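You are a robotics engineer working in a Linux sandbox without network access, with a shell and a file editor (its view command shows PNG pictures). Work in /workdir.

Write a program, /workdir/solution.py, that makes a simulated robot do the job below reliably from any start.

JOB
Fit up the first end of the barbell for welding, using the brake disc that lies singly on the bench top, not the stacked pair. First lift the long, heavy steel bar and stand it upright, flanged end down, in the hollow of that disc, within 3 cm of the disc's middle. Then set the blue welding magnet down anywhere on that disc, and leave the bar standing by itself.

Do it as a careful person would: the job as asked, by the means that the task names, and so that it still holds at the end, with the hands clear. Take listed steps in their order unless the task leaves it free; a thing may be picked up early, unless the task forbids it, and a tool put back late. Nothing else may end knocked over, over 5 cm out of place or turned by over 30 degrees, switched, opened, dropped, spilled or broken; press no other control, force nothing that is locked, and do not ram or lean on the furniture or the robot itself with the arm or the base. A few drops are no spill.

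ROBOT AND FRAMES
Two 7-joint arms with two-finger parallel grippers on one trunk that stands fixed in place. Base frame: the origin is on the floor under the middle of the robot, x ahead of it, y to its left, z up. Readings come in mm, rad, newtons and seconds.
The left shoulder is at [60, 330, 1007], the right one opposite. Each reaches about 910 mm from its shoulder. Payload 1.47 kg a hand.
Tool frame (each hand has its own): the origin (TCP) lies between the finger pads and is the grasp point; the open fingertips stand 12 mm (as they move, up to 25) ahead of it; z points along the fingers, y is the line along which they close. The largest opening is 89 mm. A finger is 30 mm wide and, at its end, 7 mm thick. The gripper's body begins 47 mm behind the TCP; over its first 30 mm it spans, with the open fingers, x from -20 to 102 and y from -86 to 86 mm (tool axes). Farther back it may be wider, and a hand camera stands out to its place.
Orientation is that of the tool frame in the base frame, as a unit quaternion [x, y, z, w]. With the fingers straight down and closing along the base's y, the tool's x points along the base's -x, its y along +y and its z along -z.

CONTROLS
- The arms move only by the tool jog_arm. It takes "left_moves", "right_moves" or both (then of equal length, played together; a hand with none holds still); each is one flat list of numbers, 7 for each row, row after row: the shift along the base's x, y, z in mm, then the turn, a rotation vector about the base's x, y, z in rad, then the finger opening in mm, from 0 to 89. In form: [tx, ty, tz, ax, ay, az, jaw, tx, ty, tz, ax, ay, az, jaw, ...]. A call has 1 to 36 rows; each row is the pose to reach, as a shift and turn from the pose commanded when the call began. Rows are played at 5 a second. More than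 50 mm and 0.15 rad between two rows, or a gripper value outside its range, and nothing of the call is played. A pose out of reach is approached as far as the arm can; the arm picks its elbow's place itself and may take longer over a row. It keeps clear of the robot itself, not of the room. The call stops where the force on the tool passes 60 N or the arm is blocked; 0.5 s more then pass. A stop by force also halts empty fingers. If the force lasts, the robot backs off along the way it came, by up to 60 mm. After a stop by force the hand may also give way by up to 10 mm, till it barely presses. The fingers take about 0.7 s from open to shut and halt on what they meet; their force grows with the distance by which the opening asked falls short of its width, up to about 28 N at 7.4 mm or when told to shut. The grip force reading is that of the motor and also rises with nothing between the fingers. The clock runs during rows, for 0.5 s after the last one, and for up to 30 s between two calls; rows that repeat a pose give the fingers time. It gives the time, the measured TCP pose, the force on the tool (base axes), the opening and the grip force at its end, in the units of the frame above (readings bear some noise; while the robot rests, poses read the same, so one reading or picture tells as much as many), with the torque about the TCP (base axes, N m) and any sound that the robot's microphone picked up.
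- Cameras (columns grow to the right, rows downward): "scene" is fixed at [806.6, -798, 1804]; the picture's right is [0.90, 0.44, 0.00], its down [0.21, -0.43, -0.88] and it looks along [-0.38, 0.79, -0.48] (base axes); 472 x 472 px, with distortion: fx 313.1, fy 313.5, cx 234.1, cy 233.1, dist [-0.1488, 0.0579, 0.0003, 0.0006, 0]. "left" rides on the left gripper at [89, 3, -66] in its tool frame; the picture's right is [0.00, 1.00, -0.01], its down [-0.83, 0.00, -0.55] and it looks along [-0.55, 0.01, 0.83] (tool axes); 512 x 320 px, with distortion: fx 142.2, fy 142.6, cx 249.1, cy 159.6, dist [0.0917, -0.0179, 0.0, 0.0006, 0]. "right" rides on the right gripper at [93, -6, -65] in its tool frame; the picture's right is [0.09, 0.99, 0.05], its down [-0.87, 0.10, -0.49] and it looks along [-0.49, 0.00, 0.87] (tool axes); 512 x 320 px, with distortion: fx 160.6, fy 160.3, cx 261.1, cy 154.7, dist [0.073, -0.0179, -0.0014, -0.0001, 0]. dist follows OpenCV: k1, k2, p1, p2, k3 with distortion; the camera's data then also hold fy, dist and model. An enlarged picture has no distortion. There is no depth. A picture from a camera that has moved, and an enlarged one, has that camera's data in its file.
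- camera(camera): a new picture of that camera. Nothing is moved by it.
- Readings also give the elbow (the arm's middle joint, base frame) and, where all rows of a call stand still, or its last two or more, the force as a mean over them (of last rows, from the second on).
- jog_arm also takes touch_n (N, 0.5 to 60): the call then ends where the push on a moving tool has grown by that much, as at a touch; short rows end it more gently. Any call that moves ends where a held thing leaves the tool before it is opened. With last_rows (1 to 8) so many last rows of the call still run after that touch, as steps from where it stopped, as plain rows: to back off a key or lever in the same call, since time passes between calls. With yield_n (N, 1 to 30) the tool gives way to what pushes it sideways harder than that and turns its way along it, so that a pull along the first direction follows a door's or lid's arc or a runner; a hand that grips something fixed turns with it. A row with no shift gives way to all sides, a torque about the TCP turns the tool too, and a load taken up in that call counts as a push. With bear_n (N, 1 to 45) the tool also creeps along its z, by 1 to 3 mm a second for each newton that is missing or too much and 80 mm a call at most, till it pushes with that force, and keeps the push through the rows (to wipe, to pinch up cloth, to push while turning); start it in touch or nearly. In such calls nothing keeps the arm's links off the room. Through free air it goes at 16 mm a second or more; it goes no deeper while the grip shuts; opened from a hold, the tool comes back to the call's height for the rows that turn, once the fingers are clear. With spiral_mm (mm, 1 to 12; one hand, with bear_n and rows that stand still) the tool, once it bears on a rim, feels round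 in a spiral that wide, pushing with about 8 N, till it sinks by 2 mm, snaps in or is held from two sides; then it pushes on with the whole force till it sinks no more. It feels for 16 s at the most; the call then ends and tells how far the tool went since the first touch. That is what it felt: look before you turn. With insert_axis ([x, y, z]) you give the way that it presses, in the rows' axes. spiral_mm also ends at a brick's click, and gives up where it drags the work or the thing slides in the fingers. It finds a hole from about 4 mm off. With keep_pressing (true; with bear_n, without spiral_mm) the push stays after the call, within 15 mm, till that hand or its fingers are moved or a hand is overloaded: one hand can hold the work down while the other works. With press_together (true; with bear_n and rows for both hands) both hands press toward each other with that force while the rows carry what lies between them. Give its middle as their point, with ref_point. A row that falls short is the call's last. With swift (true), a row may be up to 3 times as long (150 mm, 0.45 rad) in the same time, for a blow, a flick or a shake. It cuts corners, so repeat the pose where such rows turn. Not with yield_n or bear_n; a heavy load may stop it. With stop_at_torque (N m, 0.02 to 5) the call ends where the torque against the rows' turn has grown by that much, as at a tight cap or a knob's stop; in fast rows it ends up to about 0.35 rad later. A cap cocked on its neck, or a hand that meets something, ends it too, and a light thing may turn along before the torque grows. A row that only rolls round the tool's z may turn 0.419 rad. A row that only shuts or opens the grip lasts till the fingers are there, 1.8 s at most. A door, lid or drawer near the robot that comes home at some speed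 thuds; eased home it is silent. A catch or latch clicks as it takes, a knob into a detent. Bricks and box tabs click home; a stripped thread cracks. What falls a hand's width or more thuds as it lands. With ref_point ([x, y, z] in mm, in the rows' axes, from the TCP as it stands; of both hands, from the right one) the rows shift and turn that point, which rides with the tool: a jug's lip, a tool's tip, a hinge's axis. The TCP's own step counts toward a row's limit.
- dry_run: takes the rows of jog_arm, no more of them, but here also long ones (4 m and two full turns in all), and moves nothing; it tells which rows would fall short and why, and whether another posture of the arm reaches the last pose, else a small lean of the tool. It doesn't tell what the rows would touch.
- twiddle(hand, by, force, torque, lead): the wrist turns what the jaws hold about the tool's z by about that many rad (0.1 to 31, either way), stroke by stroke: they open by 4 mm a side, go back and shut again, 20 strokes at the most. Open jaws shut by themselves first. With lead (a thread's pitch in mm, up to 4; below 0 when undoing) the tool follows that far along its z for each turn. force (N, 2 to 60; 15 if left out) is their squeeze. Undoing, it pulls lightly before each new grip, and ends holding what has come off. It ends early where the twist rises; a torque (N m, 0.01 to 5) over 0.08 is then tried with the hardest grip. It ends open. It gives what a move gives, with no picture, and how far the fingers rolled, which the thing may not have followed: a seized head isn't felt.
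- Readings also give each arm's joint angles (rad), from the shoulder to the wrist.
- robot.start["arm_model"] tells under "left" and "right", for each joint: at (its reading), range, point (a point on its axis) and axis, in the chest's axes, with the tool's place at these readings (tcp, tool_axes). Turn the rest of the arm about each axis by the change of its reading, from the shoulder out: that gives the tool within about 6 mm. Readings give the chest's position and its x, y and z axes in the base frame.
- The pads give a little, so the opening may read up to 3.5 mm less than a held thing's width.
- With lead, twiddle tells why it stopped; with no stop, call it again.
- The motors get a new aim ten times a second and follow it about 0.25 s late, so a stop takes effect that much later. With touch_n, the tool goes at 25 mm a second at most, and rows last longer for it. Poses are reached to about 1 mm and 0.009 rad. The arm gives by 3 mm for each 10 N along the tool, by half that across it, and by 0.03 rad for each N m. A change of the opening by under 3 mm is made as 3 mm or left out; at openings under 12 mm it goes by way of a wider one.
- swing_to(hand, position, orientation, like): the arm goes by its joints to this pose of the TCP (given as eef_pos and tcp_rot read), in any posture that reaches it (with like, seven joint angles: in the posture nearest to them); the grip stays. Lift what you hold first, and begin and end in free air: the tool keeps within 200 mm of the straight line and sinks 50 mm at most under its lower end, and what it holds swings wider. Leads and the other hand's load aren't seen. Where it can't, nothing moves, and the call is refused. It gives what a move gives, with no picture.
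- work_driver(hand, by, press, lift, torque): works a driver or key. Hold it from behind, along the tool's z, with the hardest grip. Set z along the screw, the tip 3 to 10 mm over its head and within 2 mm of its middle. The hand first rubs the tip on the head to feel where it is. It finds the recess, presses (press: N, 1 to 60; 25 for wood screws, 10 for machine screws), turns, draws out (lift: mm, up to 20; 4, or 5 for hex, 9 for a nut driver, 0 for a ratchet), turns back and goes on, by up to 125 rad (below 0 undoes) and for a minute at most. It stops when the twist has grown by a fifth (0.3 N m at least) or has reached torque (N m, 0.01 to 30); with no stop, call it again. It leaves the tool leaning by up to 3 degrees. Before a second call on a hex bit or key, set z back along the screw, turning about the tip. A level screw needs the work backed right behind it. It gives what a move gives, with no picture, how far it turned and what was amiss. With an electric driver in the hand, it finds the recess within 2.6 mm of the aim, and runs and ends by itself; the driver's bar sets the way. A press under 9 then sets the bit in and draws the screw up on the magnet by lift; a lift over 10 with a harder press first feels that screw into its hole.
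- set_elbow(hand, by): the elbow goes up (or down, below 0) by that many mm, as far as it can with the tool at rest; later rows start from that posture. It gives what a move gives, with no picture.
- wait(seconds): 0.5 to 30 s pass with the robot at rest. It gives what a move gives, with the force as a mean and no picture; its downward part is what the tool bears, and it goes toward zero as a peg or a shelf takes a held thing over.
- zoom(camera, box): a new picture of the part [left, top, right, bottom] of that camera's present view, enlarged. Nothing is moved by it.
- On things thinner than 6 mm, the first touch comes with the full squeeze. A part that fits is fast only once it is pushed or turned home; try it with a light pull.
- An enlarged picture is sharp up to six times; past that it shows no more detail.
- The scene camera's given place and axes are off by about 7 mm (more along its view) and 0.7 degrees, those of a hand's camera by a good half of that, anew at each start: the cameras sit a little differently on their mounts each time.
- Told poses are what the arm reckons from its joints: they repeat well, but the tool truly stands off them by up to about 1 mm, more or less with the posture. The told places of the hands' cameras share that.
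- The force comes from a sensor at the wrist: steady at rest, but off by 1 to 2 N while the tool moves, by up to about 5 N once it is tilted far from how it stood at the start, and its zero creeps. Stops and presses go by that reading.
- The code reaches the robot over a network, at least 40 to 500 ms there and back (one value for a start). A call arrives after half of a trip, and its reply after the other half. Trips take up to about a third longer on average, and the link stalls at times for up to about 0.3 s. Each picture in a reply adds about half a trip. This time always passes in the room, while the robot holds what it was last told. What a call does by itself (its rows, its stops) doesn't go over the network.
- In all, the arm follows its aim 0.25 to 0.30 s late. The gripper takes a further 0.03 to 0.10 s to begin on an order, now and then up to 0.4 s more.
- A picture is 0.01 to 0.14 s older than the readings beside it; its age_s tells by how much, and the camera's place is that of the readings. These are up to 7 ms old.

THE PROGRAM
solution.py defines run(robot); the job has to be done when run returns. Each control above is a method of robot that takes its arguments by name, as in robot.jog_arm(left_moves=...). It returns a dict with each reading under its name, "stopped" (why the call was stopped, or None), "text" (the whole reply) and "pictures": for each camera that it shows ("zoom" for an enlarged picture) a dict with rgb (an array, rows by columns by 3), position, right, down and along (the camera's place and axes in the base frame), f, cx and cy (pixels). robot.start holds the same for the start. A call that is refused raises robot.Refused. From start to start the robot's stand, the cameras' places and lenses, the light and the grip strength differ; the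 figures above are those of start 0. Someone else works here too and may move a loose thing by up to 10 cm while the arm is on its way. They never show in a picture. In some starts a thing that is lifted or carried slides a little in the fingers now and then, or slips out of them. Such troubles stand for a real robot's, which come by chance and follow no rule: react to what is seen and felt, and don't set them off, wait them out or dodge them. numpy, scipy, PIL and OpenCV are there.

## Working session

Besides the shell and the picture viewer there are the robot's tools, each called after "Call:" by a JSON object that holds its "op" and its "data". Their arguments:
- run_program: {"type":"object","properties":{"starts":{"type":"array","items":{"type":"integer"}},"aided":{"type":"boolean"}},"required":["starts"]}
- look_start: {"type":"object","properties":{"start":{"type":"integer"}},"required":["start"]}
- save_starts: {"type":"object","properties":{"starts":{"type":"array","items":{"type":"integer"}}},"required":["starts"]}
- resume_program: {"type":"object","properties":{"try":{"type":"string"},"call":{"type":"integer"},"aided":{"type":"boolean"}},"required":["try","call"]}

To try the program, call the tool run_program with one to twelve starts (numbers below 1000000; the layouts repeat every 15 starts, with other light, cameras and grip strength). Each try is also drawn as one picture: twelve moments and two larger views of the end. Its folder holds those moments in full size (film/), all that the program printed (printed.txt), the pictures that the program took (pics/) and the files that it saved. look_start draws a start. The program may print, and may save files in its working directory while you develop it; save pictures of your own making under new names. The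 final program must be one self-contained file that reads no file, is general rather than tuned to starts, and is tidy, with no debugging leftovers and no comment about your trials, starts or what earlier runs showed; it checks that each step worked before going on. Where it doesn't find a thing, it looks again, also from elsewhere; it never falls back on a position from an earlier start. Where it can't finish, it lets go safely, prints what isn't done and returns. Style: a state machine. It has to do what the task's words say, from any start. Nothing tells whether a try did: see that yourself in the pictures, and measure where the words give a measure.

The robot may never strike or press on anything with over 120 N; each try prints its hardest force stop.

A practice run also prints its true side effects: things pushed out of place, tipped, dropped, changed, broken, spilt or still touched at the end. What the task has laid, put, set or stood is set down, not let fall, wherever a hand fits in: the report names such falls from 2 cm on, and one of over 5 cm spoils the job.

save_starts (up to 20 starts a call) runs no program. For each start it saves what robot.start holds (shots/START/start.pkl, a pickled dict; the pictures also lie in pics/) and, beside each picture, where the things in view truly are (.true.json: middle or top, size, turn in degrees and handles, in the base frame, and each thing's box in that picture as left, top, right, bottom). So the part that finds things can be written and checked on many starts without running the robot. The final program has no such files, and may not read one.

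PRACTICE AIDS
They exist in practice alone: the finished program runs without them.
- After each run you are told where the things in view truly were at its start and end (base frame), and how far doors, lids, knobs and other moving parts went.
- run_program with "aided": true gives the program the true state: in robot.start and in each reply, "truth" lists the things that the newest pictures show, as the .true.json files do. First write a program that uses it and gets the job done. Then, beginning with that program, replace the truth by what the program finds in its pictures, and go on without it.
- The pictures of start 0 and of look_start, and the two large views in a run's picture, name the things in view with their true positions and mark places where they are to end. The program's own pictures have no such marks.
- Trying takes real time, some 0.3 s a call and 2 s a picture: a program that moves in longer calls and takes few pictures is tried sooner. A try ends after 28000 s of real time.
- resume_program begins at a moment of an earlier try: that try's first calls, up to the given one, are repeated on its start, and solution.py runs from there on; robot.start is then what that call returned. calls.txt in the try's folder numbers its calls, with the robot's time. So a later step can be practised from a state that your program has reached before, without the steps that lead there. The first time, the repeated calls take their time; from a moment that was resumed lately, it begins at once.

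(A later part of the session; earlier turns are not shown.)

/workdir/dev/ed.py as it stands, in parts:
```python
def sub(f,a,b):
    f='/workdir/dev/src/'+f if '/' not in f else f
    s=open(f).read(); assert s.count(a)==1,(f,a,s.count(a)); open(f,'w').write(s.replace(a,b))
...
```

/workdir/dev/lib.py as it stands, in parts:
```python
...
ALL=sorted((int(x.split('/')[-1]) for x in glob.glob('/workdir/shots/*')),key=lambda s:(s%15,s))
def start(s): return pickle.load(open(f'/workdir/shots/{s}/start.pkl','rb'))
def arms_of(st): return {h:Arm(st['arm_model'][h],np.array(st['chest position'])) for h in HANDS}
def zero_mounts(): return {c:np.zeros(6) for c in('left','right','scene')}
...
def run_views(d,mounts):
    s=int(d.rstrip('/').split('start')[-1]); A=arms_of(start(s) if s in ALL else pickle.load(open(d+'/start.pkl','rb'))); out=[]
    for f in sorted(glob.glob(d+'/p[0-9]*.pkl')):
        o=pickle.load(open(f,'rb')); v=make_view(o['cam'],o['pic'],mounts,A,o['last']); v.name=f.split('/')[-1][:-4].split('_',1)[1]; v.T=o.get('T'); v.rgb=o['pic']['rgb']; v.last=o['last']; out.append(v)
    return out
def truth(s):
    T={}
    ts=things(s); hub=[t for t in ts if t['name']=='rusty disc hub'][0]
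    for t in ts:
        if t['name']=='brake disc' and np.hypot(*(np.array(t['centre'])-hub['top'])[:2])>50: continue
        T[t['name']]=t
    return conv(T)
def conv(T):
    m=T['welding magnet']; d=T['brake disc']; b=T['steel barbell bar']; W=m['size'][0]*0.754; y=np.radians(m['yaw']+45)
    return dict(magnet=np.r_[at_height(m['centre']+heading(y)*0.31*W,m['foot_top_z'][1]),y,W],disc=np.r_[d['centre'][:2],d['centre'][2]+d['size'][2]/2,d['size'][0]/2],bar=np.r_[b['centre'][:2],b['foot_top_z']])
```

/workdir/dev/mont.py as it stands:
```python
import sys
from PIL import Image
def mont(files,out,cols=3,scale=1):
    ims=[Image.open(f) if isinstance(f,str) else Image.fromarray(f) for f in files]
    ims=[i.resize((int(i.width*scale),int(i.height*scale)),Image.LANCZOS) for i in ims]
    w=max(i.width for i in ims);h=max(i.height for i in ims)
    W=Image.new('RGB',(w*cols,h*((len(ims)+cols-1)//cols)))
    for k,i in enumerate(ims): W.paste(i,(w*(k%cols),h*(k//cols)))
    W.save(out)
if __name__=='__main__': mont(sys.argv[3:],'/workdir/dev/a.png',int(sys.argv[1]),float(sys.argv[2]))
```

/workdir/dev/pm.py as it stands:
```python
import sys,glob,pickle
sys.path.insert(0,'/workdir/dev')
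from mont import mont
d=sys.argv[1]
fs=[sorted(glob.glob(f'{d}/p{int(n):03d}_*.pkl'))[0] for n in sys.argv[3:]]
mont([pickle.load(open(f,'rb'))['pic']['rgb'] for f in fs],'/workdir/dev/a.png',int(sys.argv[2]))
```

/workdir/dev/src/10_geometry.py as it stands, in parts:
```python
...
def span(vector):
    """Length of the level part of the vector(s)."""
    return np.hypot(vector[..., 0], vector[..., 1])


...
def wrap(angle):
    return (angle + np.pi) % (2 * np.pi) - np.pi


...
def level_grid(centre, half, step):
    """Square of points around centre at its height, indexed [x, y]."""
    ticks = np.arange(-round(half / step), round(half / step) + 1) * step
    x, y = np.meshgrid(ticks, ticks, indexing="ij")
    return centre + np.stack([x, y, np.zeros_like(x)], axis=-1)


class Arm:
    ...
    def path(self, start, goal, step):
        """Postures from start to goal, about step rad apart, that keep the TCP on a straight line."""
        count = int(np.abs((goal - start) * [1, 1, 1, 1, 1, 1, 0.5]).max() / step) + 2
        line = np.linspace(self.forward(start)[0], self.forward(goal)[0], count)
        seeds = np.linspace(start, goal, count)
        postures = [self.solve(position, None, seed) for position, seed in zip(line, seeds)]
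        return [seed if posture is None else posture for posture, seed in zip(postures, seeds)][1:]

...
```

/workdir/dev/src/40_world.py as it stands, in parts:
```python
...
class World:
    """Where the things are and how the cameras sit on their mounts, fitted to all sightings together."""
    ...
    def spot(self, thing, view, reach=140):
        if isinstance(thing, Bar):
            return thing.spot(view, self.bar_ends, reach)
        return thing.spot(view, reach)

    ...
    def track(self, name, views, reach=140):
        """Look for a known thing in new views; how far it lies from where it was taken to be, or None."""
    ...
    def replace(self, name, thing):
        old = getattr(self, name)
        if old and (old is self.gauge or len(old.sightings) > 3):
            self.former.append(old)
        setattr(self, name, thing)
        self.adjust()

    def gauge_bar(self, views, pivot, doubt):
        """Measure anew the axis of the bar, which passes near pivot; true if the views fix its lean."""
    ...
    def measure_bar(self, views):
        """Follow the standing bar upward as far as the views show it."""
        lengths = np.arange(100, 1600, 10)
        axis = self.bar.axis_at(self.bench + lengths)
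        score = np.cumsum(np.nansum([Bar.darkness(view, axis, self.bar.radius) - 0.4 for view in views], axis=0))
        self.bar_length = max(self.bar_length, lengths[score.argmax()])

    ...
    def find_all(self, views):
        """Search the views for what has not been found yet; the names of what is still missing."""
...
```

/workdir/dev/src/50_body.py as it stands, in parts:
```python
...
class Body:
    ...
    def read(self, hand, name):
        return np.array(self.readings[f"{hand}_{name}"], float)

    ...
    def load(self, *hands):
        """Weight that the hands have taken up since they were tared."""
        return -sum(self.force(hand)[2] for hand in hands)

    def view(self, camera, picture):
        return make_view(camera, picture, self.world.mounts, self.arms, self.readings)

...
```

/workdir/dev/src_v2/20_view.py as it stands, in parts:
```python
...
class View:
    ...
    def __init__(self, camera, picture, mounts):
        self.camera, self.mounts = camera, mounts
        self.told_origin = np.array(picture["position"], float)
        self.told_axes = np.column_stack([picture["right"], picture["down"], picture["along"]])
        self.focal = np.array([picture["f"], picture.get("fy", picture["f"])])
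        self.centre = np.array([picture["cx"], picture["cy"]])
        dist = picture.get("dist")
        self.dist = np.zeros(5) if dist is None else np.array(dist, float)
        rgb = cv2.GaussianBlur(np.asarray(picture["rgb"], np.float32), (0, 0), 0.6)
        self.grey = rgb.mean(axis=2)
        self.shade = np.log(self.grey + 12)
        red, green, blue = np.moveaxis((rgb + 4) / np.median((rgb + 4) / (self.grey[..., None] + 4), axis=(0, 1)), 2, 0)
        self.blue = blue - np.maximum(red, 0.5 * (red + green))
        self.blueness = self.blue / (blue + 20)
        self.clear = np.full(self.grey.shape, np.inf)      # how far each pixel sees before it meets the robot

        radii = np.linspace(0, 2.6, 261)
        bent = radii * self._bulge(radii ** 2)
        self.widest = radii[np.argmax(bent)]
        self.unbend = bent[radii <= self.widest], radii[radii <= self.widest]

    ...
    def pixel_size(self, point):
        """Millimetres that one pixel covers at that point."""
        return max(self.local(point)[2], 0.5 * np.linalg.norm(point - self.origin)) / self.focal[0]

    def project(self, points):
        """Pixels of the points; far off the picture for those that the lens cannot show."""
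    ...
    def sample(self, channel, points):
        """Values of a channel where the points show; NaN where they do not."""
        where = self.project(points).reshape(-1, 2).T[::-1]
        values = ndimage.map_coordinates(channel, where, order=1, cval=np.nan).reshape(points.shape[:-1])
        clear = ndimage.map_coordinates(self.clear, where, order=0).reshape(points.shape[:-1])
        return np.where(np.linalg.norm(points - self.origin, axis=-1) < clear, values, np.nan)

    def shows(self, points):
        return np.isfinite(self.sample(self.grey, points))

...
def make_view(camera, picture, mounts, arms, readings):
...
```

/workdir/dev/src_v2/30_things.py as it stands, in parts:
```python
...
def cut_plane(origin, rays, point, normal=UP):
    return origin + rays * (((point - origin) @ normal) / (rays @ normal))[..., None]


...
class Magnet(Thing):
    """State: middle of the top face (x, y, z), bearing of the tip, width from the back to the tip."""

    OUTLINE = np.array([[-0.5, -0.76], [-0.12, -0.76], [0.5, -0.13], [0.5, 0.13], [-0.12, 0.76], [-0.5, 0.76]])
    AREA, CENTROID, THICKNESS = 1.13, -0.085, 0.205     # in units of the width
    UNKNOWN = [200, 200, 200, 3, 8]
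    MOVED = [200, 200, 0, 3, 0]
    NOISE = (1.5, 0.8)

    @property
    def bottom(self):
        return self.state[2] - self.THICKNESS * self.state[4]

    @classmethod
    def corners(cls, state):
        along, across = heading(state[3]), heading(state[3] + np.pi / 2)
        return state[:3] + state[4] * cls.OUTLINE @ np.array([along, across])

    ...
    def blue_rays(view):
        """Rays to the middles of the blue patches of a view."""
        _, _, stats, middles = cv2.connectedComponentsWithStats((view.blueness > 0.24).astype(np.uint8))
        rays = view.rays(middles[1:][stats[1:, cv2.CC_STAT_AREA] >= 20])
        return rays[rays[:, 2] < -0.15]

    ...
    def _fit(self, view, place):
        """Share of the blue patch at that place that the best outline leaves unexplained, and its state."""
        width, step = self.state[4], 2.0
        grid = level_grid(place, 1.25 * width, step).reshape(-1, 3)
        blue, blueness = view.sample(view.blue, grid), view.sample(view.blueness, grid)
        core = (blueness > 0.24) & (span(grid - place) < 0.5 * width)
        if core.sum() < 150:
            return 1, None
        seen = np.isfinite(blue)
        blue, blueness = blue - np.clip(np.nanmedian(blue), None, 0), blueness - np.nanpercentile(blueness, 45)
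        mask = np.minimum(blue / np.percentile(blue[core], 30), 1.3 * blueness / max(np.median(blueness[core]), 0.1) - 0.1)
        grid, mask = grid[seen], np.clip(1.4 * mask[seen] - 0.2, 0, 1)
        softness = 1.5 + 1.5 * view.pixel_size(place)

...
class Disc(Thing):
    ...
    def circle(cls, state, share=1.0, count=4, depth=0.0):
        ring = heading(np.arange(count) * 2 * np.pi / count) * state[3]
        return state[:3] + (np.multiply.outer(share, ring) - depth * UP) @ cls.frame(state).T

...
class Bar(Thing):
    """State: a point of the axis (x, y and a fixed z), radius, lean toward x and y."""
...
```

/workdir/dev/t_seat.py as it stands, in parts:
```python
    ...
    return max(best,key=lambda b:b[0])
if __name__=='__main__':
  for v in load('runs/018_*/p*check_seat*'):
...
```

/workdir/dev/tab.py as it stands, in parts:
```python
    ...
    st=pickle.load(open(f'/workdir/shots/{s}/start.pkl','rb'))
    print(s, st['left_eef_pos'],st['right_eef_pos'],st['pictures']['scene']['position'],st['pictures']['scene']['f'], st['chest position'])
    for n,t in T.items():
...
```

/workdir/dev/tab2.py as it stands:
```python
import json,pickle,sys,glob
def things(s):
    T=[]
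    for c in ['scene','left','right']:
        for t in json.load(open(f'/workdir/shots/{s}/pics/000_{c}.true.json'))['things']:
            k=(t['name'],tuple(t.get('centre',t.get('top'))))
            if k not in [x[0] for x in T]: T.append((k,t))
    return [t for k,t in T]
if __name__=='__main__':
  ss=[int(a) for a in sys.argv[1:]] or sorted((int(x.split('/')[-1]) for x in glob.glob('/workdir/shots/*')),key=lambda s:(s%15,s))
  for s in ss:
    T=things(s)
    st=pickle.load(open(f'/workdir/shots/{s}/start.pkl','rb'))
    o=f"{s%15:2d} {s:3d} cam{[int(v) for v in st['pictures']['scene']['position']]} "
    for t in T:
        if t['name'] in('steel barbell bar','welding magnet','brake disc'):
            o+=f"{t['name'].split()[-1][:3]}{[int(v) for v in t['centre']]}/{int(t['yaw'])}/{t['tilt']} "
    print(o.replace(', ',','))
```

View /workdir/runs/034_start154/film.png

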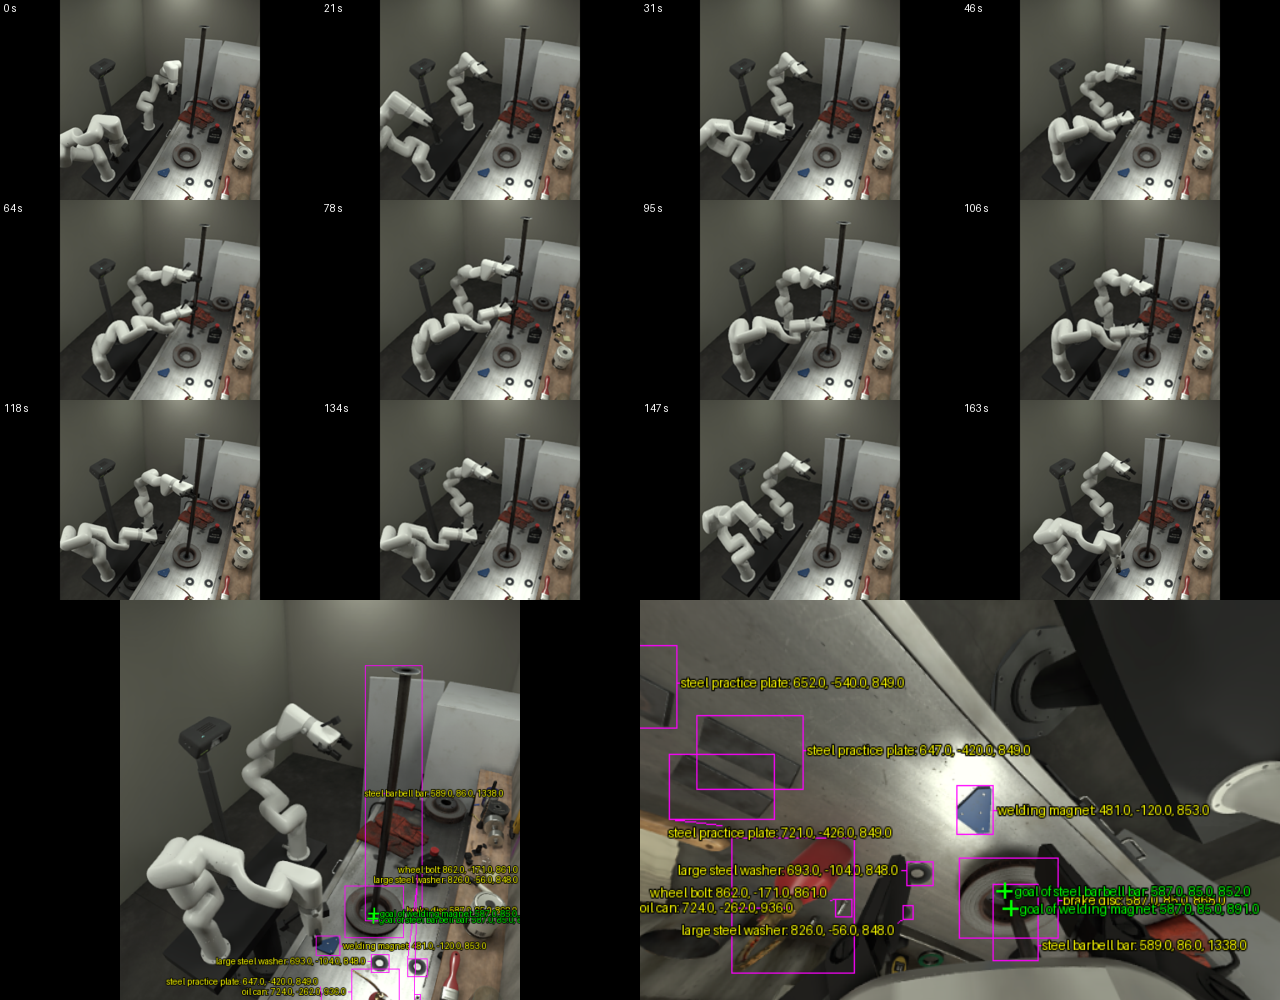

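```bash
cd /workdir && cat > /tmp/a.py <<'E'
exec(open('dev/lib.py').read())
np.set_printoptions(precision=2)
m=zero_mounts()
V=run_views('runs/034_start154',m)
for i,v in enumerate(V,1):
    T=conv(v.T)['magnet']; p=T[:3]
    pts=level_grid(p,15,3).reshape(-1,3)
    b=v.sample(v.blueness,pts)
    if np.isfinite(b).any():
        mg=Magnet(T,Magnet.UNKNOWN)
        px=v.project(p).astype(int)
        print(i,v.name,'blueness',np.nanpercentile(b,[10,50,90]),'rgb',v.rgb[min(px[1],v.rgb.shape[0]-1),min(px[0],v.rgb.shape[1]-1)],'fit',mg._fit(v,p)[0], 'spot',mg.spot(v) is not None)
E
python /tmp/a.py; python dev/pm.py runs/034_start154 2 33 34 35 36
```

```text
1 survey_left blueness [0.33 0.45 0.48] rgb [ 36  70 110] fit 0.02643133990869779 spot True
2 survey_right blueness [0.33 0.37 0.38] rgb [ 82 112 147] fit 0.023590956573736218 spot True
3 survey_left blueness [0.44 0.46 0.47] rgb [ 30  64 101] fit 0.011649646157922708 spot True
4 survey_right blueness [0.27 0.3  0.32] rgb [148 169 191] fit 0.008312309055601484 spot True
5 survey_scene blueness [0.1  0.32 0.39] rgb [ 54  75 104] fit 0.009493600653148809 spot True
6 plan_holds_right blueness [0.42 0.44 0.46] rgb [ 68 104 149] fit 1 spot False
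7 plan_holds_scene blueness [0.1  0.32 0.39] rgb [ 53  75 103] fit 0.009026671361602684 spot True
16 carry_bar_scene blueness [0.1  0.32 0.39] rgb [ 55  76 105] fit 0.009663739195265692 spot True
19 carry_bar_scene blueness [0.1  0.33 0.4 ] rgb [ 50  72 100] fit 0.00942565490010633 spot True
21 plumb_bar_right blueness [0.42 0.44 0.46] rgb [ 57  90 129] fit 1 spot False
22 plumb_bar_scene blueness [0.1  0.33 0.39] rgb [49 70 97] fit 0.01002195039877567 spot True
23 check_seat_right blueness [0.41 0.44 0.46] rgb [ 55  86 124] fit 1 spot False
24 check_seat_scene blueness [0.1  0.33 0.39] rgb [50 70 98] fit 0.009726683146126056 spot True
28 release_bar_right blueness [0.41 0.44 0.46] rgb [ 58  92 133] fit 1 spot False
29 release_bar_scene blueness [0.1  0.33 0.39] rgb [48 67 94] fit 0.009561567538137196 spot True
30 find_magnet_left blueness [0.43 0.46 0.47] rgb [ 36  70 110] fit 0.017541553513741308 spot True
31 find_magnet_right blueness [0.41 0.44 0.46] rgb [ 64 101 141] fit 1 spot False
32 find_magnet_scene blueness [0.1  0.32 0.39] rgb [49 69 97] fit 0.009705979471343627 spot True
33 reach_magnet_right blueness [0.24 0.27 0.29] rgb [111 131 155] fit 0.07041250382831514 spot False
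34 find_magnet_left blueness [0.41 0.45 0.46] rgb [31 63 99] fit 0.019909843592242425 spot True
35 find_magnet_right blueness [0.26 0.28 0.31] rgb [110 132 155] fit 0.13417670633369722 spot False
36 find_magnet_scene blueness [0.1  0.32 0.38] rgb [49 69 95] fit 1 spot False
```

View /workdir/dev/a.png

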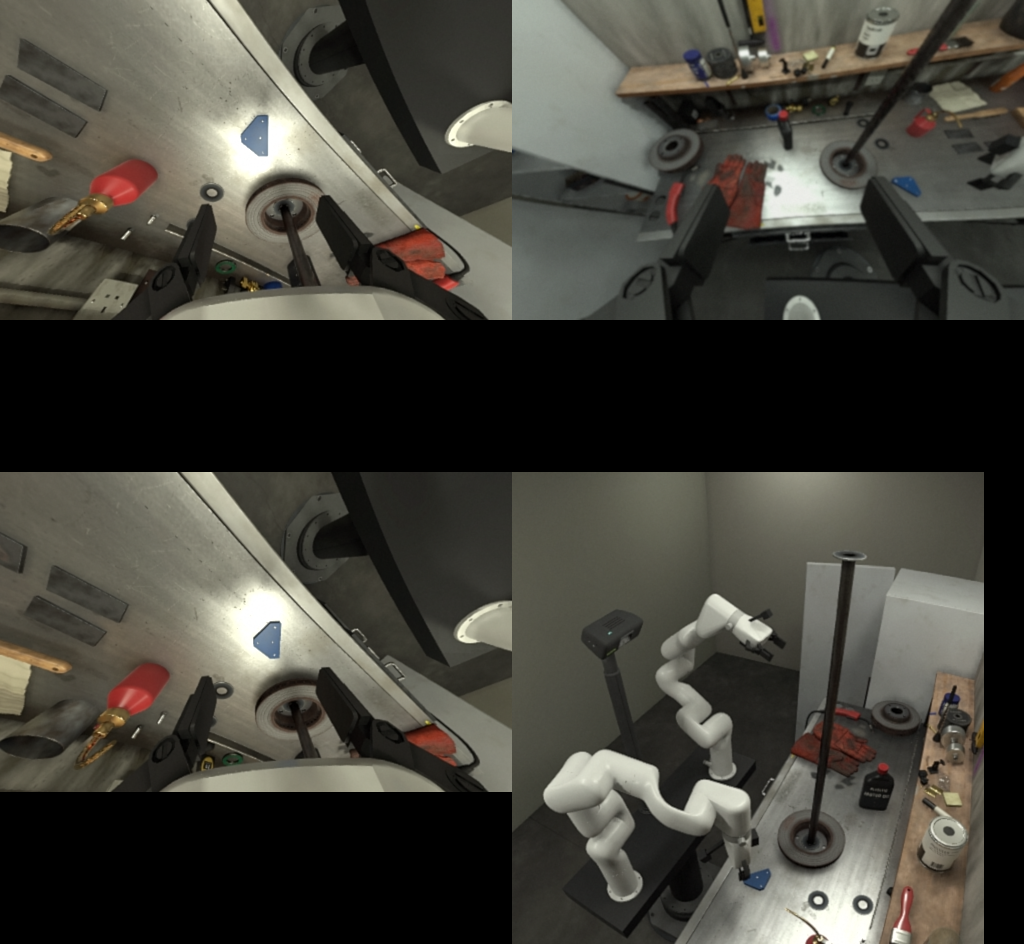

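```bash
cd /workdir && nproc && cat > dev/t_mag.py <<'E'
exec(open('dev/lib.py').read())
import multiprocessing as mp,os
np.set_printoptions(precision=2)
def one(d):
    out=[]
    try: V=run_views(d,zero_mounts())
    except Exception as e: return out
    for i,v in enumerate(V,1):
        if not v.T or 'welding magnet' not in v.T or 'brake disc' not in v.T or 'steel barbell bar' not in v.T or v.grey.shape not in((320,512),(472,472)) and v.dist[0]==0: continue
        T=conv(v.T)['magnet']; p=T[:3]; mg=Magnet(T,Magnet.UNKNOWN)
        if not v.shows(mg.corners(T*[1,1,1,1,1.4])).all(): continue
        s=mg.spot(v,60); b=v.sample(v.blueness,level_grid(p,15,3))
        places=cut_plane(v.origin,mg.blue_rays(v),p); e=min([mg._fit(v,q)[0] for q in places if span(q-p)<60],default=2)
        out.append((d,i,v.name,s is not None,e,np.nanmedian(b),v.pixel_size(p),(s.state[4]/T[4] if s else np.nan),(wrap(s.state[3]-T[3]) if s else np.nan),len(places)))
    return out
if __name__=='__main__':
    D=[d for d in sorted(glob.glob('runs/*')) if int(d[5:8])>=int(sys.argv[1]) and os.path.exists(d+'/start.pkl')]
    R=sum(mp.Pool().map(one,D),[])
    print(len(R),'views; missed',sum(not r[3] for r in R))
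    for r in R:
        if not r[3] or r[4]>0.05: print(r[0][5:],*r[1:4],np.array(r[4:]))
    A=np.array([r[4:] for r in R if r[3]]); print(np.percentile(A,[0,1,10,50,90,99,100],axis=0))
E
OMP_NUM_THREADS=1 python dev/t_mag.py 10
```

```text
2
1021 views; missed 41
012_start13 19 carry_bar_scene False [1.   0.06 2.83  nan  nan 3.  ]
012_start13 22 plumb_bar_scene False [0.14 0.33 2.83  nan  nan 3.  ]
012_start13 25 lower_bar_scene False [0.18 0.29 2.83  nan  nan 2.  ]
012_start13 28 release_bar_scene False [0.18 0.3  2.83  nan  nan 3.  ]
012_start13 31 find_magnet_scene False [0.18 0.3  2.83  nan  nan 2.  ]
012_start13 39 find_magnet_scene False [1.   0.39 2.53  nan  nan 3.  ]
012_start13 42 inspect_scene False [1.   0.38 2.53  nan  nan 3.  ]
024_start121 22 plumb_bar_scene False [1.   0.1  3.18  nan  nan 2.  ]
024_start121 25 lower_bar_scene False [ 1.   -0.06  3.18   nan   nan  2.  ]
024_start121 27 check_seat_scene False [ 1.   -0.06  3.18   nan   nan  2.  ]
024_start121 32 plumb_bar_scene False [ 1.   -0.02  3.18   nan   nan  3.  ]
024_start121 34 check_seat_scene False [ 1.   -0.01  3.18   nan   nan  2.  ]
024_start121 39 release_bar_scene False [ 1.   -0.03  3.18   nan   nan  2.  ]
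024_start121 42 find_magnet_scene False [ 1.   -0.05  3.18   nan   nan  2.  ]
024_start121 50 find_magnet_scene False [ 0.59 -0.07  2.86   nan   nan  3.  ]
024_start121 53 inspect_scene False [ 0.58 -0.07  2.86   nan   nan  3.  ]
024_start122 19 carry_bar_scene False [1.   0.28 3.79  nan  nan 3.  ]
024_start122 47 find_magnet_scene False [0.19 0.39 3.39  nan  nan 3.  ]
024_start122 50 inspect_scene False [0.19 0.38 3.39  nan  nan 3.  ]
025_start147 50 find_magnet_scene False [1.   0.12 2.96  nan  nan 1.  ]
025_start147 53 inspect_scene False [1.   0.1  2.96  nan  nan 1.  ]
034_start154 33 reach_magnet_right False [0.12 0.27 2.21  nan  nan 2.  ]
034_start154 35 find_magnet_right False [0.12 0.28 2.23  nan  nan 1.  ]
034_start157 19 carry_bar_scene False [0.09 0.32 2.97  nan  nan 2.  ]
034_start157 22 plumb_bar_scene False [ 1.   -0.04  2.97   nan   nan  2.  ]
034_start157 24 check_seat_scene False [ 1.   -0.04  2.97   nan   nan  3.  ]
034_start157 29 plumb_bar_scene False [ 1.   -0.03  2.97   nan   nan  3.  ]
034_start157 32 lower_bar_scene False [ 1.   -0.04  2.97   nan   nan  3.  ]
034_start157 34 check_seat_scene False [ 1.   -0.05  2.97   nan   nan  3.  ]
034_start157 39 release_bar_scene False [ 1.   -0.03  2.97   nan   nan  3.  ]
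034_start157 42 find_magnet_scene False [ 1.   -0.03  2.97   nan   nan  3.  ]
034_start157 50 find_magnet_scene False [ 1.   -0.04  2.7    nan   nan  4.  ]
034_start157 53 inspect_scene False [ 1.   -0.03  2.7    nan   nan  3.  ]
034_start161 22 plumb_bar_scene False [ 1.   -0.04  2.6    nan   nan  3.  ]
034_start161 24 check_seat_scene False [ 1.   -0.04  2.6    nan   nan  3.  ]
034_start161 29 plumb_bar_scene False [ 1.   -0.03  2.6    nan   nan  3.  ]
034_start161 31 check_seat_scene False [ 1.   -0.03  2.6    nan   nan  3.  ]
034_start161 36 release_bar_scene False [ 1.   -0.02  2.6    nan   nan  3.  ]
034_start161 39 find_magnet_scene False [ 1.   -0.02  2.6    nan   nan  3.  ]
034_start161 47 find_magnet_scene False [ 1.   -0.05  2.36   nan   nan  4.  ]
034_start161 50 inspect_scene False [ 1.   -0.04  2.36   nan   nan  4.  ]
[[ 0.    0.11  0.6   0.88 -0.03  1.  ]
 [ 0.    0.29  0.77  0.93 -0.02  1.  ]
 [ 0.01  0.35  1.56  0.98 -0.01  1.  ]
 [ 0.01  0.44  3.62  1.01  0.01  2.  ]
 [ 0.02  0.52  4.27  1.02  0.02  3.  ]
 [ 0.02  0.57  5.01  1.05  0.02  5.  ]
 [ 0.04  0.59  5.44  1.1   0.11  5.  ]]
```

```bash
cd /workdir && cat > /tmp/a.py <<'E'
exec(open('dev/lib.py').read())
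ims=[]
for d,n in(('034_start157',42),('034_start161',39),('024_start121',42),('025_start147',50)):
    v=run_views('runs/'+d,zero_mounts())[n-1]; im=np.array(v.rgb).copy(); m=np.isfinite(v.clear); im[m]=(im[m]*0.6+np.array([90,0,0])).astype(np.uint8)
    cv2.circle(im,tuple(int(x) for x in v.project(conv(v.T)['magnet'][:3])),12,(0,255,0),1); ims.append(im); print(v.last['right_joint angles'])
from PIL import Image
Image.fromarray(np.vstack([np.hstack(ims[:2]),np.hstack(ims[2:])])).save('dev/a.png')
E
python /tmp/a.py
```

```text
[0.688, -0.843, 0.003, 2.819, 0.019, 0.051, -0.017]
[0.759, -0.602, 0.058, 2.724, 0.389, -0.183, -0.321]
[0.705, -0.986, 0.005, 2.784, 0.017, 0.148, -0.014]
[-0.04, -1.054, 0.009, 1.983, 0.033, 1.093, -0.024]
```

View /workdir/dev/a.png

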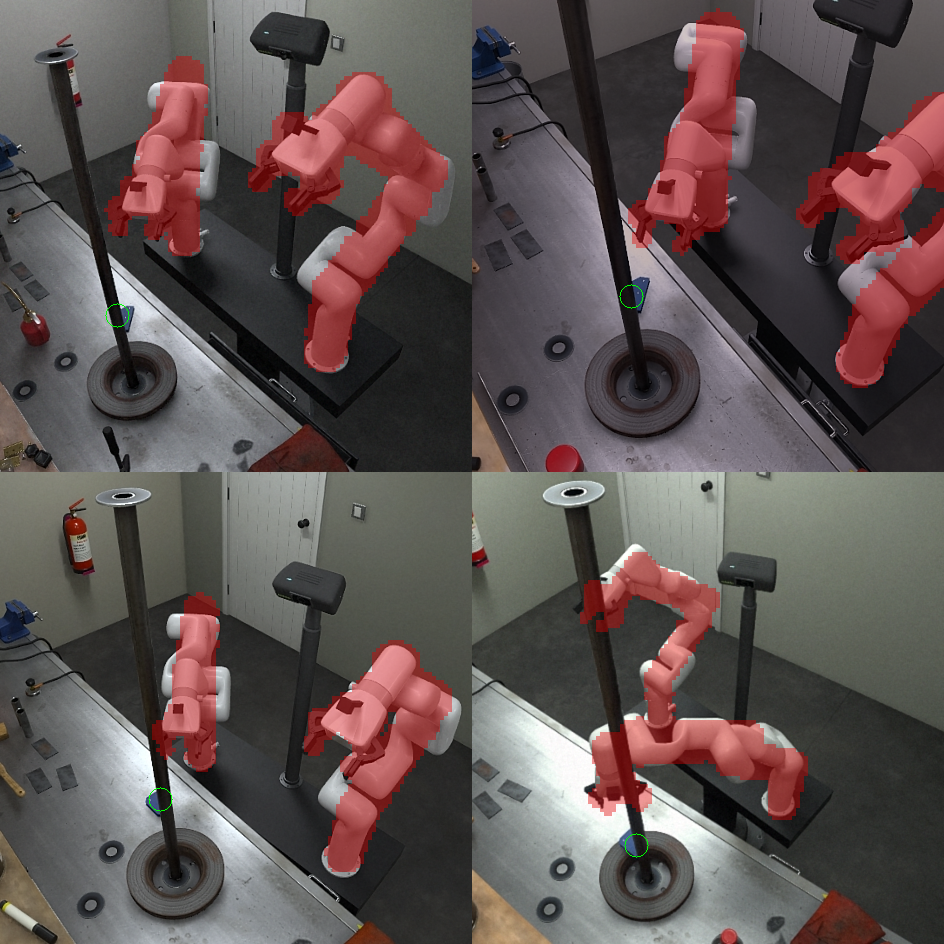

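```bash
cd /workdir && cp -r dev/src dev/src_v3 && cat dev/ed.py && cat > /tmp/e.py <<'E'
import sys; sys.path.insert(0,'dev')
from ed import *
sub('20_view',"""        self.blue = blue - np.maximum(red, 0.5 * (red + green))
""","""        unclipped = np.clip((238 - rgb[..., :2].max(axis=2)) / 25, 0, 1)      # glare has no colour
        self.blue = (blue - np.maximum(red, 0.5 * (red + green))) * unclipped
""")
sub('30_things',"view.blueness > 0.24","view.blueness > Magnet.BLUE")
sub('30_things',"(blueness > 0.24)","(blueness > self.BLUE)")
sub('30_things',"""    UNKNOWN = [200, 200, 200, 3, 8]
""","""    BLUE = 0.19
    UNKNOWN = [200, 200, 200, 3, 8]
""")
E
python /tmp/e.py; OMP_NUM_THREADS=1 python dev/t_mag.py 10 | grep -v "scene False"
```

```text
def sub(f,a,b):
    f='/workdir/dev/src/'+f if '/' not in f else f
    s=open(f).read(); assert s.count(a)==1,(f,a,s.count(a)); open(f,'w').write(s.replace(a,b))
def between(f,a,b,new):
    f='/workdir/dev/src/'+f if '/' not in f else f
    s=open(f).read(); i=s.index(a); j=s.index(b,i) if b else len(s); open(f,'w').write(s[:i]+new+s[j:])
1021 views; missed 41
034_start154 33 reach_magnet_right False [0.12 0.27 2.21  nan  nan 2.  ]
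034_start154 35 find_magnet_right False [0.12 0.28 2.23  nan  nan 1.  ]
[[ 0.    0.11  0.6   0.88 -0.03  1.  ]
 [ 0.    0.29  0.77  0.93 -0.02  1.  ]
 [ 0.01  0.35  1.56  0.98 -0.01  1.  ]
 [ 0.01  0.44  3.62  1.01  0.01  2.  ]
 [ 0.02  0.52  4.27  1.02  0.02  3.  ]
 [ 0.02  0.57  5.01  1.05  0.02  5.  ]
 [ 0.04  0.59  5.44  1.1   0.11  5.  ]]Traceback (most recent call last):
  File "/tmp/e.py", line 3, in <module>
    sub('20_view',"""        self.blue = blue - np.maximum(red, 0.5 * (red + green))
    ~~~^^^^^^^^^^^^^^^^^^^^^^^^^^^^^^^^^^^^^^^^^^^^^^^^^^^^^^^^^^^^^^^^^^^^^^^^^^^^^
    ""","""        unclipped = np.clip((238 - rgb[..., :2].max(axis=2)) / 25, 0, 1)      # glare has no colour
    ^^^^^^^^^^^^^^^^^^^^^^^^^^^^^^^^^^^^^^^^^^^^^^^^^^^^^^^^^^^^^^^^^^^^^^^^^^^^^^^^^^^^^^^^^^^^^^^^^^^^^^^^^^
            self.blue = (blue - np.maximum(red, 0.5 * (red + green))) * unclipped
            ^^^^^^^^^^^^^^^^^^^^^^^^^^^^^^^^^^^^^^^^^^^^^^^^^^^^^^^^^^^^^^^^^^^^^
    """)
    ^^^^
  File "/workdir/dev/ed.py", line 3, in sub
    s=open(f).read(); assert s.count(a)==1,(f,a,s.count(a)); open(f,'w').write(s.replace(a,b))
      ~~~~^^^
FileNotFoundError: [Errno 2] No such file or directory: '/workdir/dev/src/20_view'
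```

```bash
cd /workdir && cat > dev/ed.py <<'E'
def _p(f): return f if '/' in f else '/workdir/dev/src/'+f+('' if f.endswith('.py') else '.py')
def sub(f,a,b):
    f=_p(f); s=open(f).read(); assert s.count(a)==1,(f,a,s.count(a)); open(f,'w').write(s.replace(a,b))
def between(f,a,b,new):
    f=_p(f); s=open(f).read(); i=s.index(a); j=s.index(b,i) if b else len(s); open(f,'w').write(s[:i]+new+s[j:])
E
python /tmp/e.py && OMP_NUM_THREADS=1 python dev/t_mag.py 10 | grep -v "scene False"
cat > /tmp/a.py <<'E'
exec(open('dev/lib.py').read())
v=run_views('runs/034_start154',zero_mounts())[32]
print(v.rgb[135,215:300:3].T); np.set_printoptions(precision=2); print(v.blueness[135,215:300:3])
E
python /tmp/a.py
```

```text
1021 views; missed 39
[[ 0.    0.11  0.6   0.9  -0.04  1.  ]
 [ 0.    0.28  0.77  0.93 -0.02  1.  ]
 [ 0.01  0.35  1.56  0.98 -0.01  1.  ]
 [ 0.01  0.44  3.62  1.01  0.01  2.  ]
 [ 0.02  0.52  4.27  1.03  0.02  4.  ]
 [ 0.02  0.57  5.01  1.05  0.02  5.  ]
 [ 0.04  0.59  5.44  1.1   0.11  6.  ]]
[[218 232 253 255 255 254 255 255 255 100 103 106 110 113 118 122 126 122 255 254 255 255 255 255 255 254 237 223 221]
 [218 230 253 255 255 255 255 255 255 118 125 127 129 130 135 139 144 139 255 254 254 255 255 255 255 253 235 220 217]
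 [193 204 226 238 242 250 254 254 253 139 151 152 151 150 155 154 161 154 255 254 255 255 255 245 235 225 205 192 190]]
[0.02 0.01 0.   0.   0.   0.   0.   0.   0.   0.27 0.3  0.3  0.28 0.26 0.26 0.23 0.24 0.23 0.   0.   0.   0.   0.   0.   0.   0.   0.   0.   0.  ]
```

```bash
cd /workdir && grep -n "track\|find_\|gauge\|SEAT" runs/034_start154/log.txt | cut -c1-220; cat > /tmp/a.py <<'E'
exec(open('dev/lib.py').read())
d='runs/034_start154'
w=World(); st=pickle.load(open(d+'/start.pkl','rb')); A=arms_of(st)
V0=[make_view(c,p,w.mounts,A,st) for c,p in st['pictures'].items()]; V=run_views(d,w.mounts)
w.find_all(V0+V[:2])
for n in('bar','disc','magnet'): print(n,w.track(n,V[2:5]),getattr(w,n).state)
print(conv(V[0].T))
for k in(30,34,33,35):
    s=w.spot(w.magnet,V[k-1],40); print(k,s and s.state); c=w.cost; print(w.track('magnet',[V[k-1]],40),w.cost-c,w.magnet.state)
E
python /tmp/a.py
```

```text
3:    find_magnet p2 True  magnet[srllr/5] 489.8 -127.6 858.5 -42.2 62.4 c5 1s
4:    find_all p2 []  bar[slr/3] 526.5 319.2 1295.7 12.8 0.0 -0.0 disc[srllr/5] 583.5 89.4 887.4 114.9 0.0 -0.0 magnet[srllr/5] 492.5 -129.4 858.8 -42.2 62.5 c10 4s
11:    track p5 4.6  bar[lsr/6] 530.3 316.7 1295.7 12.9 0.0 -0.0 c12 1s
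12:    track p5 1.2  disc[slr/8] 585.7 85.6 887.2 116.1 0.0 -0.0 c15 0s
13:    track p5 0.6  magnet[slr/8] 494.7 -134.0 859.1 -42.1 61.8 c20 0s
14:    find_all p5 []  bar[slrlsr/6] 528.2 316.3 1295.7 12.8 0.0 -0.0 disc[srllrslr/8] 585.7 85.4 887.0 116.1 0.0 -0.0 magnet[srllrslr/8] 494.7 -134.0 859.1 -42.1 61.8 c20 0s
20:    track p7 1.0  disc[rs/10] 586.7 85.0 886.9 116.5 0.0 -0.0 c21 0s
21:    track p7 1.1  bar[rs/8] 530.1 316.6 1295.7 12.9 0.0 0.0 c22 1s
22:    track p7 0.0  magnet[s/9] 495.5 -134.3 858.7 -42.2 61.9 c22 0s
30:    track p9 0.9  bar[rl/10] 529.6 315.7 1295.7 13.0 -0.0 -0.0 c25 0s
32:    track p11 0.2  bar[rl/12] 529.7 315.6 1295.7 13.1 -0.0 -0.0 c26 0s
34:    track p13 0.1  bar[rl/14] 529.7 315.5 1295.7 13.1 -0.0 -0.0 c26 0s
46:    track p16 0.0  disc[s/11] 587.7 85.6 885.3 116.6 0.0 -0.0 c26 0s
47:    gauge_bar p16 True  bar[lrs/3] 534.2 316.1 1526.8 13.1 0.4 -0.0 c29 1s
55:    track p19 0.1  disc[s/12] 587.6 85.7 885.6 116.6 0.0 -0.0 c29 0s
56:    gauge_bar p19 True  bar[lrs/3] 573.6 142.7 1528.5 13.1 -0.3 -0.1 c28 1s
71:    track p22 0.1  disc[rs/14] 587.9 85.6 885.5 116.7 0.0 -0.0 c27 0s
72:    gauge_bar p22 True  bar[lrs/3] 585.9 85.6 1472.1 13.2 -0.2 0.0 c28 1s
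74:    SEAT [-0.8 -0.2] coarse [-0.8  0. ] true [ 0. -1.]
79:    gauge_bar p29 True  bar[lrs/3] 588.5 85.2 1471.4 13.2 -0.0 -0.1 c27 1s
83:== find_magnet pic 29
84:    track p32 0.0  magnet[s/10] 496.4 -133.7 856.6 -42.2 61.9 c28 0s
94:    track p33 None  magnet[/10] 496.4 -133.7 856.6 -42.2 61.9 c28 0s
98:== find_magnet pic 33
99:    track p36 None  magnet[/10] 496.4 -133.7 856.6 -42.2 61.9 c28 0s
100:    find_magnet p36 False  magnet[/10] 496.4 -133.7 856.6 -42.2 61.9 c28 0s
bar 4.769361149410276 [ 530.8  316.9 1296.2   12.9    0.    -0. ]
disc 1.2720121353717795 [586.   85.5 887.  116.1   0.    0. ]
magnet 0.5374653943963614 [ 495.  -134.1  858.7   -0.7   62.8]
{'magnet': array([ 495.4, -133. ,  859. ,   -0.7,   62.6]), 'disc': array([587. ,  85. , 890. , 117.5]), 'bar': array([ 529.,  316.,  846., 1818.])}
30 [ 493.  -134.9  858.7   -0.7   63.8]
0.09868318809364439 0.65050604430796 [ 494.9 -134.2  858.9   -0.7   62.8]
34 [ 494.2 -134.6  858.9   -0.7   63.4]
0.018077260994495296 0.15220761105658198 [ 494.9 -134.2  859.    -0.7   62.9]
33 [ 494.2 -131.9  859.    -0.7   61.5]
1.0141090418575534 1.2430710951518193 [ 494.1 -133.6  859.5   -0.7   62.7]
35 [ 493.7 -132.6  859.5   -0.7   62.5]
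0.2717380798216991 0.3432478789823641 [ 493.8 -133.6  860.1   -0.7   62.6]
```

```bash
cd /workdir && sed "s#exec(open('dev/lib.py').read())#exec(open('dev/lib.py').read().replace('dev/src/','dev/src_v3/'))#" /tmp/a.py > /tmp/b.py && cat >> /tmp/b.py <<'E'
v=V[33]; m=w.magnet
P=cut_plane(v.origin,m.blue_rays(v),m.place); print(P,[m._fit(v,p) for p in P], v.shows(m.corners(m.state)))
print(cv2.connectedComponentsWithStats((v.blueness > 0.24).astype(np.uint8))[2])
E
python /tmp/b.py
```

```text
bar 4.622698855440592 [ 530.3  316.7 1295.7   12.9    0.    -0. ]
disc 1.2450560655579088 [585.7  85.6 887.1 116.1   0.   -0. ]
magnet 0.4376333315997028 [ 494.8 -133.7  858.5   -0.7   61.9]
{'magnet': array([ 495.4, -133. ,  859. ,   -0.7,   62.6]), 'disc': array([587. ,  85. , 890. , 117.5]), 'bar': array([ 529.,  316.,  846., 1818.])}
30 [ 492.9 -134.4  858.5   -0.7   63.6]
0.08859070476062429 0.7725201959666634 [ 494.7 -133.8  858.8   -0.7   62.1]
34 [ 494.  -134.1  858.8   -0.7   63.3]
0.014049794809851815 0.25521784860592334 [ 494.7 -133.8  858.8   -0.7   62.2]
33 None
None 0.0 [ 494.7 -133.8  858.8   -0.7   62.2]
35 None
None 0.0 [ 494.7 -133.8  858.8   -0.7   62.2]
[[1530.7 1048.4  858.8]
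 [ 913.6  430.8  858.8]
 [ 487.8 -131.5  858.8]] [(1, None), (np.float64(0.15049099859441165), array([918.7, 425.9, 858.8,  -0.8,  56.6])), (np.float64(0.019486477965117217), array([ 494.3, -134. ,  858.8,   -0.7,   63.3]))] [ True  True  True  True  True  True]
[[     0      0    512    320 163220]
 [   172     50     21     28    235]
 [   254    113     12      8     69]
 [   380    177     29     19    316]]
```

```bash
cd /workdir && cat > /tmp/b.py <<'E'
exec(open('dev/lib.py').read().replace('dev/src/','dev/src_v3/'))
d='runs/034_start154'
w=World(); V=run_views(d,w.mounts); v=V[33]; m=Magnet([496.4,-133.7,856.6,-42.2/57.3,61.9],Magnet.UNKNOWN)
rng=np.random.default_rng(0)
for k in range(12):
    w.mounts['left']=rng.normal(size=6)*World.MOUNT_DOUBT['left']
    P=cut_plane(v.origin,m.blue_rays(v),m.place); print(P[-1],m._fit(v,P[-1]),v.shows(m.corners(m.state)))
print(v.last['right_eef_pos'],v.last['left_eef_pos'],v.last['left_width'])
E
python /tmp/b.py; sed -n 75,86p runs/034_start154/log.txt | cut -c1-200; grep -n "def spot" -A8 runs/034_start154/solution.py | head -12
```

```text
[ 487.9 -135.9  856.6] (np.float64(0.020420702207211233), array([ 494.4, -138.5,  856.6,   -0.8,   63.5])) [ True  True  True  True  True  True]
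[ 478.6 -140.2  856.6] (np.float64(0.01910575527971114), array([ 485.1, -142.8,  856.6,   -0.7,   63.6])) [ True  True  True  True  True  True]
[ 485.3 -134.5  856.6] (np.float64(0.019663161502561408), array([ 491.8, -137.1,  856.6,   -0.7,   64.2])) [ True  True  True  True  True  True]
[ 488.9 -137.9  856.6] (np.float64(0.02127017128530424), array([ 495.4, -140.5,  856.6,   -0.8,   63.7])) [ True  True  True  True  True  True]
[ 481.9 -141.1  856.6] (np.float64(0.019414791737033175), array([ 488.4, -143.7,  856.6,   -0.7,   63.9])) [ True  True  True  True  True  True]
[ 488.6 -139.6  856.6] (np.float64(0.020612102927878927), array([ 495.2, -142.3,  856.6,   -0.7,   64.3])) [ True  True  True  True  True  True]
[ 491.  -128.4  856.6] (np.float64(0.02065251546879766), array([ 497.5, -131. ,  856.6,   -0.8,   63.3])) [ True  True  True  True  True  True]
[ 476.1 -146.9  856.6] (np.float64(0.020057531606232682), array([ 482.5, -149.5,  856.6,   -0.8,   63.8])) [ True  True  True  True  True  True]
[ 476.2 -140.7  856.6] (np.float64(0.01918247674220152), array([ 482.7, -143.3,  856.6,   -0.7,   63.4])) [ True  True  True  True  True  True]
[ 492.5 -130.8  856.6] (np.float64(0.02060748716660574), array([ 499. , -133.3,  856.6,   -0.7,   63.7])) [ True  True  True  True  True  True]
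[ 490.8 -138.2  856.6] (np.float64(0.01999223607418108), array([ 497.3, -140.8,  856.6,   -0.7,   63.7])) [ True  True  True  True  True  True]
[ 472.3 -138.6  856.6] (np.float64(0.018396749761936972), array([ 478.8, -141.2,  856.6,   -0.7,   63.2])) [ True  True  True  True  True  True]
[468.0, -198.5, 1044.6] [314.0, 329.5, 1425.1] 88.9
== release_bar pic 26
68 jog_a 122s |l 580 88 1471 F -0.1 0.4 0.7 T 0.01 0.11 -0.12 w38.9 bar(590 86 1338 852 0 0) 
69 jog_a 124s |l 580 88 1471 F 0.1 0.4 0.5 T -0.01 0.09 -0.12 w88.9 bar(588 86 1338 852 0 0) 
70 jog_a 125s |l 583 87 1471 F 0.1 0.3 0.5 T -0.01 0.08 -0.11 w88.9 bar(589 86 1338 852 0 0) 
    gauge_bar p29 True  bar[lrs/3] 588.5 85.2 1471.4 13.2 -0.0 -0.1 c27 1s
74 jog_a 131s |l 434 144 1471 F -0.1 0.1 0.5 T -0.01 0.06 -0.06 w88.9  
75 jog_a 134s |l 374 237 1448 F -0.7 0.3 0.4 T 0.01 0.09 -0.05 w88.9  
76 jog_a 136s |l 313 330 1425 F -0.7 0.4 0.5 T 0.03 0.11 -0.04 w88.9  
== find_magnet pic 29
    track p32 0.0  magnet[s/10] 496.4 -133.7 856.6 -42.2 61.9 c28 0s
== reach_magnet pic 32
80 jog_a 140s |r 387 -135 1238 F 0.1 0.2 -0.5 T -0.01 -0.01 -0.06 w88.9  
352:    def spot(self, view, reach=140):
353-        places = cut_plane(view.origin, self.blue_rays(view), self.place)
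354-        fits = [self._fit(view, place) for place in places if span(place - self.place) < reach]
355-        error, state = min(fits, key=lambda fit: fit[0], default=(1, None))
356-        return self.sighting(view, state, self.corners(state)) if error < 0.075 else None
357-
358-    def _fit(self, view, place):
359-        """Share of the blue patch at that place that the best outline leaves unexplained, and its state."""
360-        width, step = self.state[4], 2.0
--
423:    def spot(self, view, reach=140):
424-        grid = self.place + level_grid(np.zeros(3), reach + 1.2 * self.radius, 2.5) @ self.frame(self.state).T
```

```bash
cd /workdir && cat > /tmp/b.py <<'E'
exec(open('dev/lib.py').read().replace('dev/src/','dev/src_v3/'))
np.set_printoptions(precision=3)
d='runs/034_start154'
w=World(); st=pickle.load(open(d+'/start.pkl','rb')); A=arms_of(st)
V0=[make_view(c,p,w.mounts,A,st) for c,p in st['pictures'].items()]; V=run_views(d,w.mounts)
w.find_all(V0+V[:2])
for n in('bar','disc','magnet'): w.track(n,V[2:5])
w.measure_bar(V0+V[:5])
for n in('disc','bar','magnet'): w.track(n,V[5:7])
for k in(7,9,11): w.track('bar',V[k:k+2])
for k,r in((13,80),(16,80),(19,0),(26,0)):
    w.bar_raised=r
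    if k<26: w.track('disc',V[k:k+3])
    print(w.gauge_bar(V[k:k+3],np.array(V[k].last['left_eef_pos'])+[3,0,0],Bar.HELD if k<26 else Bar.LEANING),w.cost)
print(w.mounts,w.magnet.state,w.magnet.spread)
for k in(30,31,32,34):
    s=w.spot(w.magnet,V[k-1],40); print(k,s and s.state)
    v=V[k-1]; m=w.magnet;P=cut_plane(v.origin,m.blue_rays(v),m.place); print(P[-1],m._fit(v,P[-1]),v.shows(m.corners(m.state)))
print(w.track('magnet',V[29:32],40),[s.view.camera for s in w.magnet.sightings])
E
python /tmp/b.py
```

```text
True 29.351943567993192
True 29.398579959161527
True 29.079822956959184
True 28.569326927478937
{'left': array([-2.427, -0.278,  8.909, -0.008, -0.003, -0.007]), 'right': array([-4.666,  1.51 , -3.359, -0.005, -0.   , -0.002]), 'scene': array([-2.934,  2.729,  3.07 , -0.015,  0.004,  0.002])} [ 496.538 -133.443  855.921   -0.731   62.026] [1.233 0.908 1.827 0.01  0.636]
30 [ 494.483 -133.694  855.921   -0.732   63.569]
[ 488.072 -131.115  855.921] (np.float64(0.0170907480903702), array([ 494.483, -133.694,  855.921,   -0.732,   63.569])) [ True  True  True  True  True  True]
31 None
[ 492.89  -129.127  855.921] (1, None) [False False False False  True  True]
32 [ 496.653 -133.664  855.921   -0.736   62.39 ]
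[ 492.066 -130.251  855.921] (np.float64(0.00886119114230477), array([ 496.653, -133.664,  855.921,   -0.736,   62.39 ])) [ True  True  True  True  True  True]
34 [ 494.676 -133.757  855.921   -0.731   63.293]
[ 488.221 -131.248  855.921] (np.float64(0.019143039358524773), array([ 494.676, -133.757,  855.921,   -0.731,   63.293])) [ True  True  True  True  True  True]
0.18086344392458067 ['scene', 'right', 'left', 'left', 'right', 'scene', 'left', 'right', 'scene', 'scene', 'left']
```

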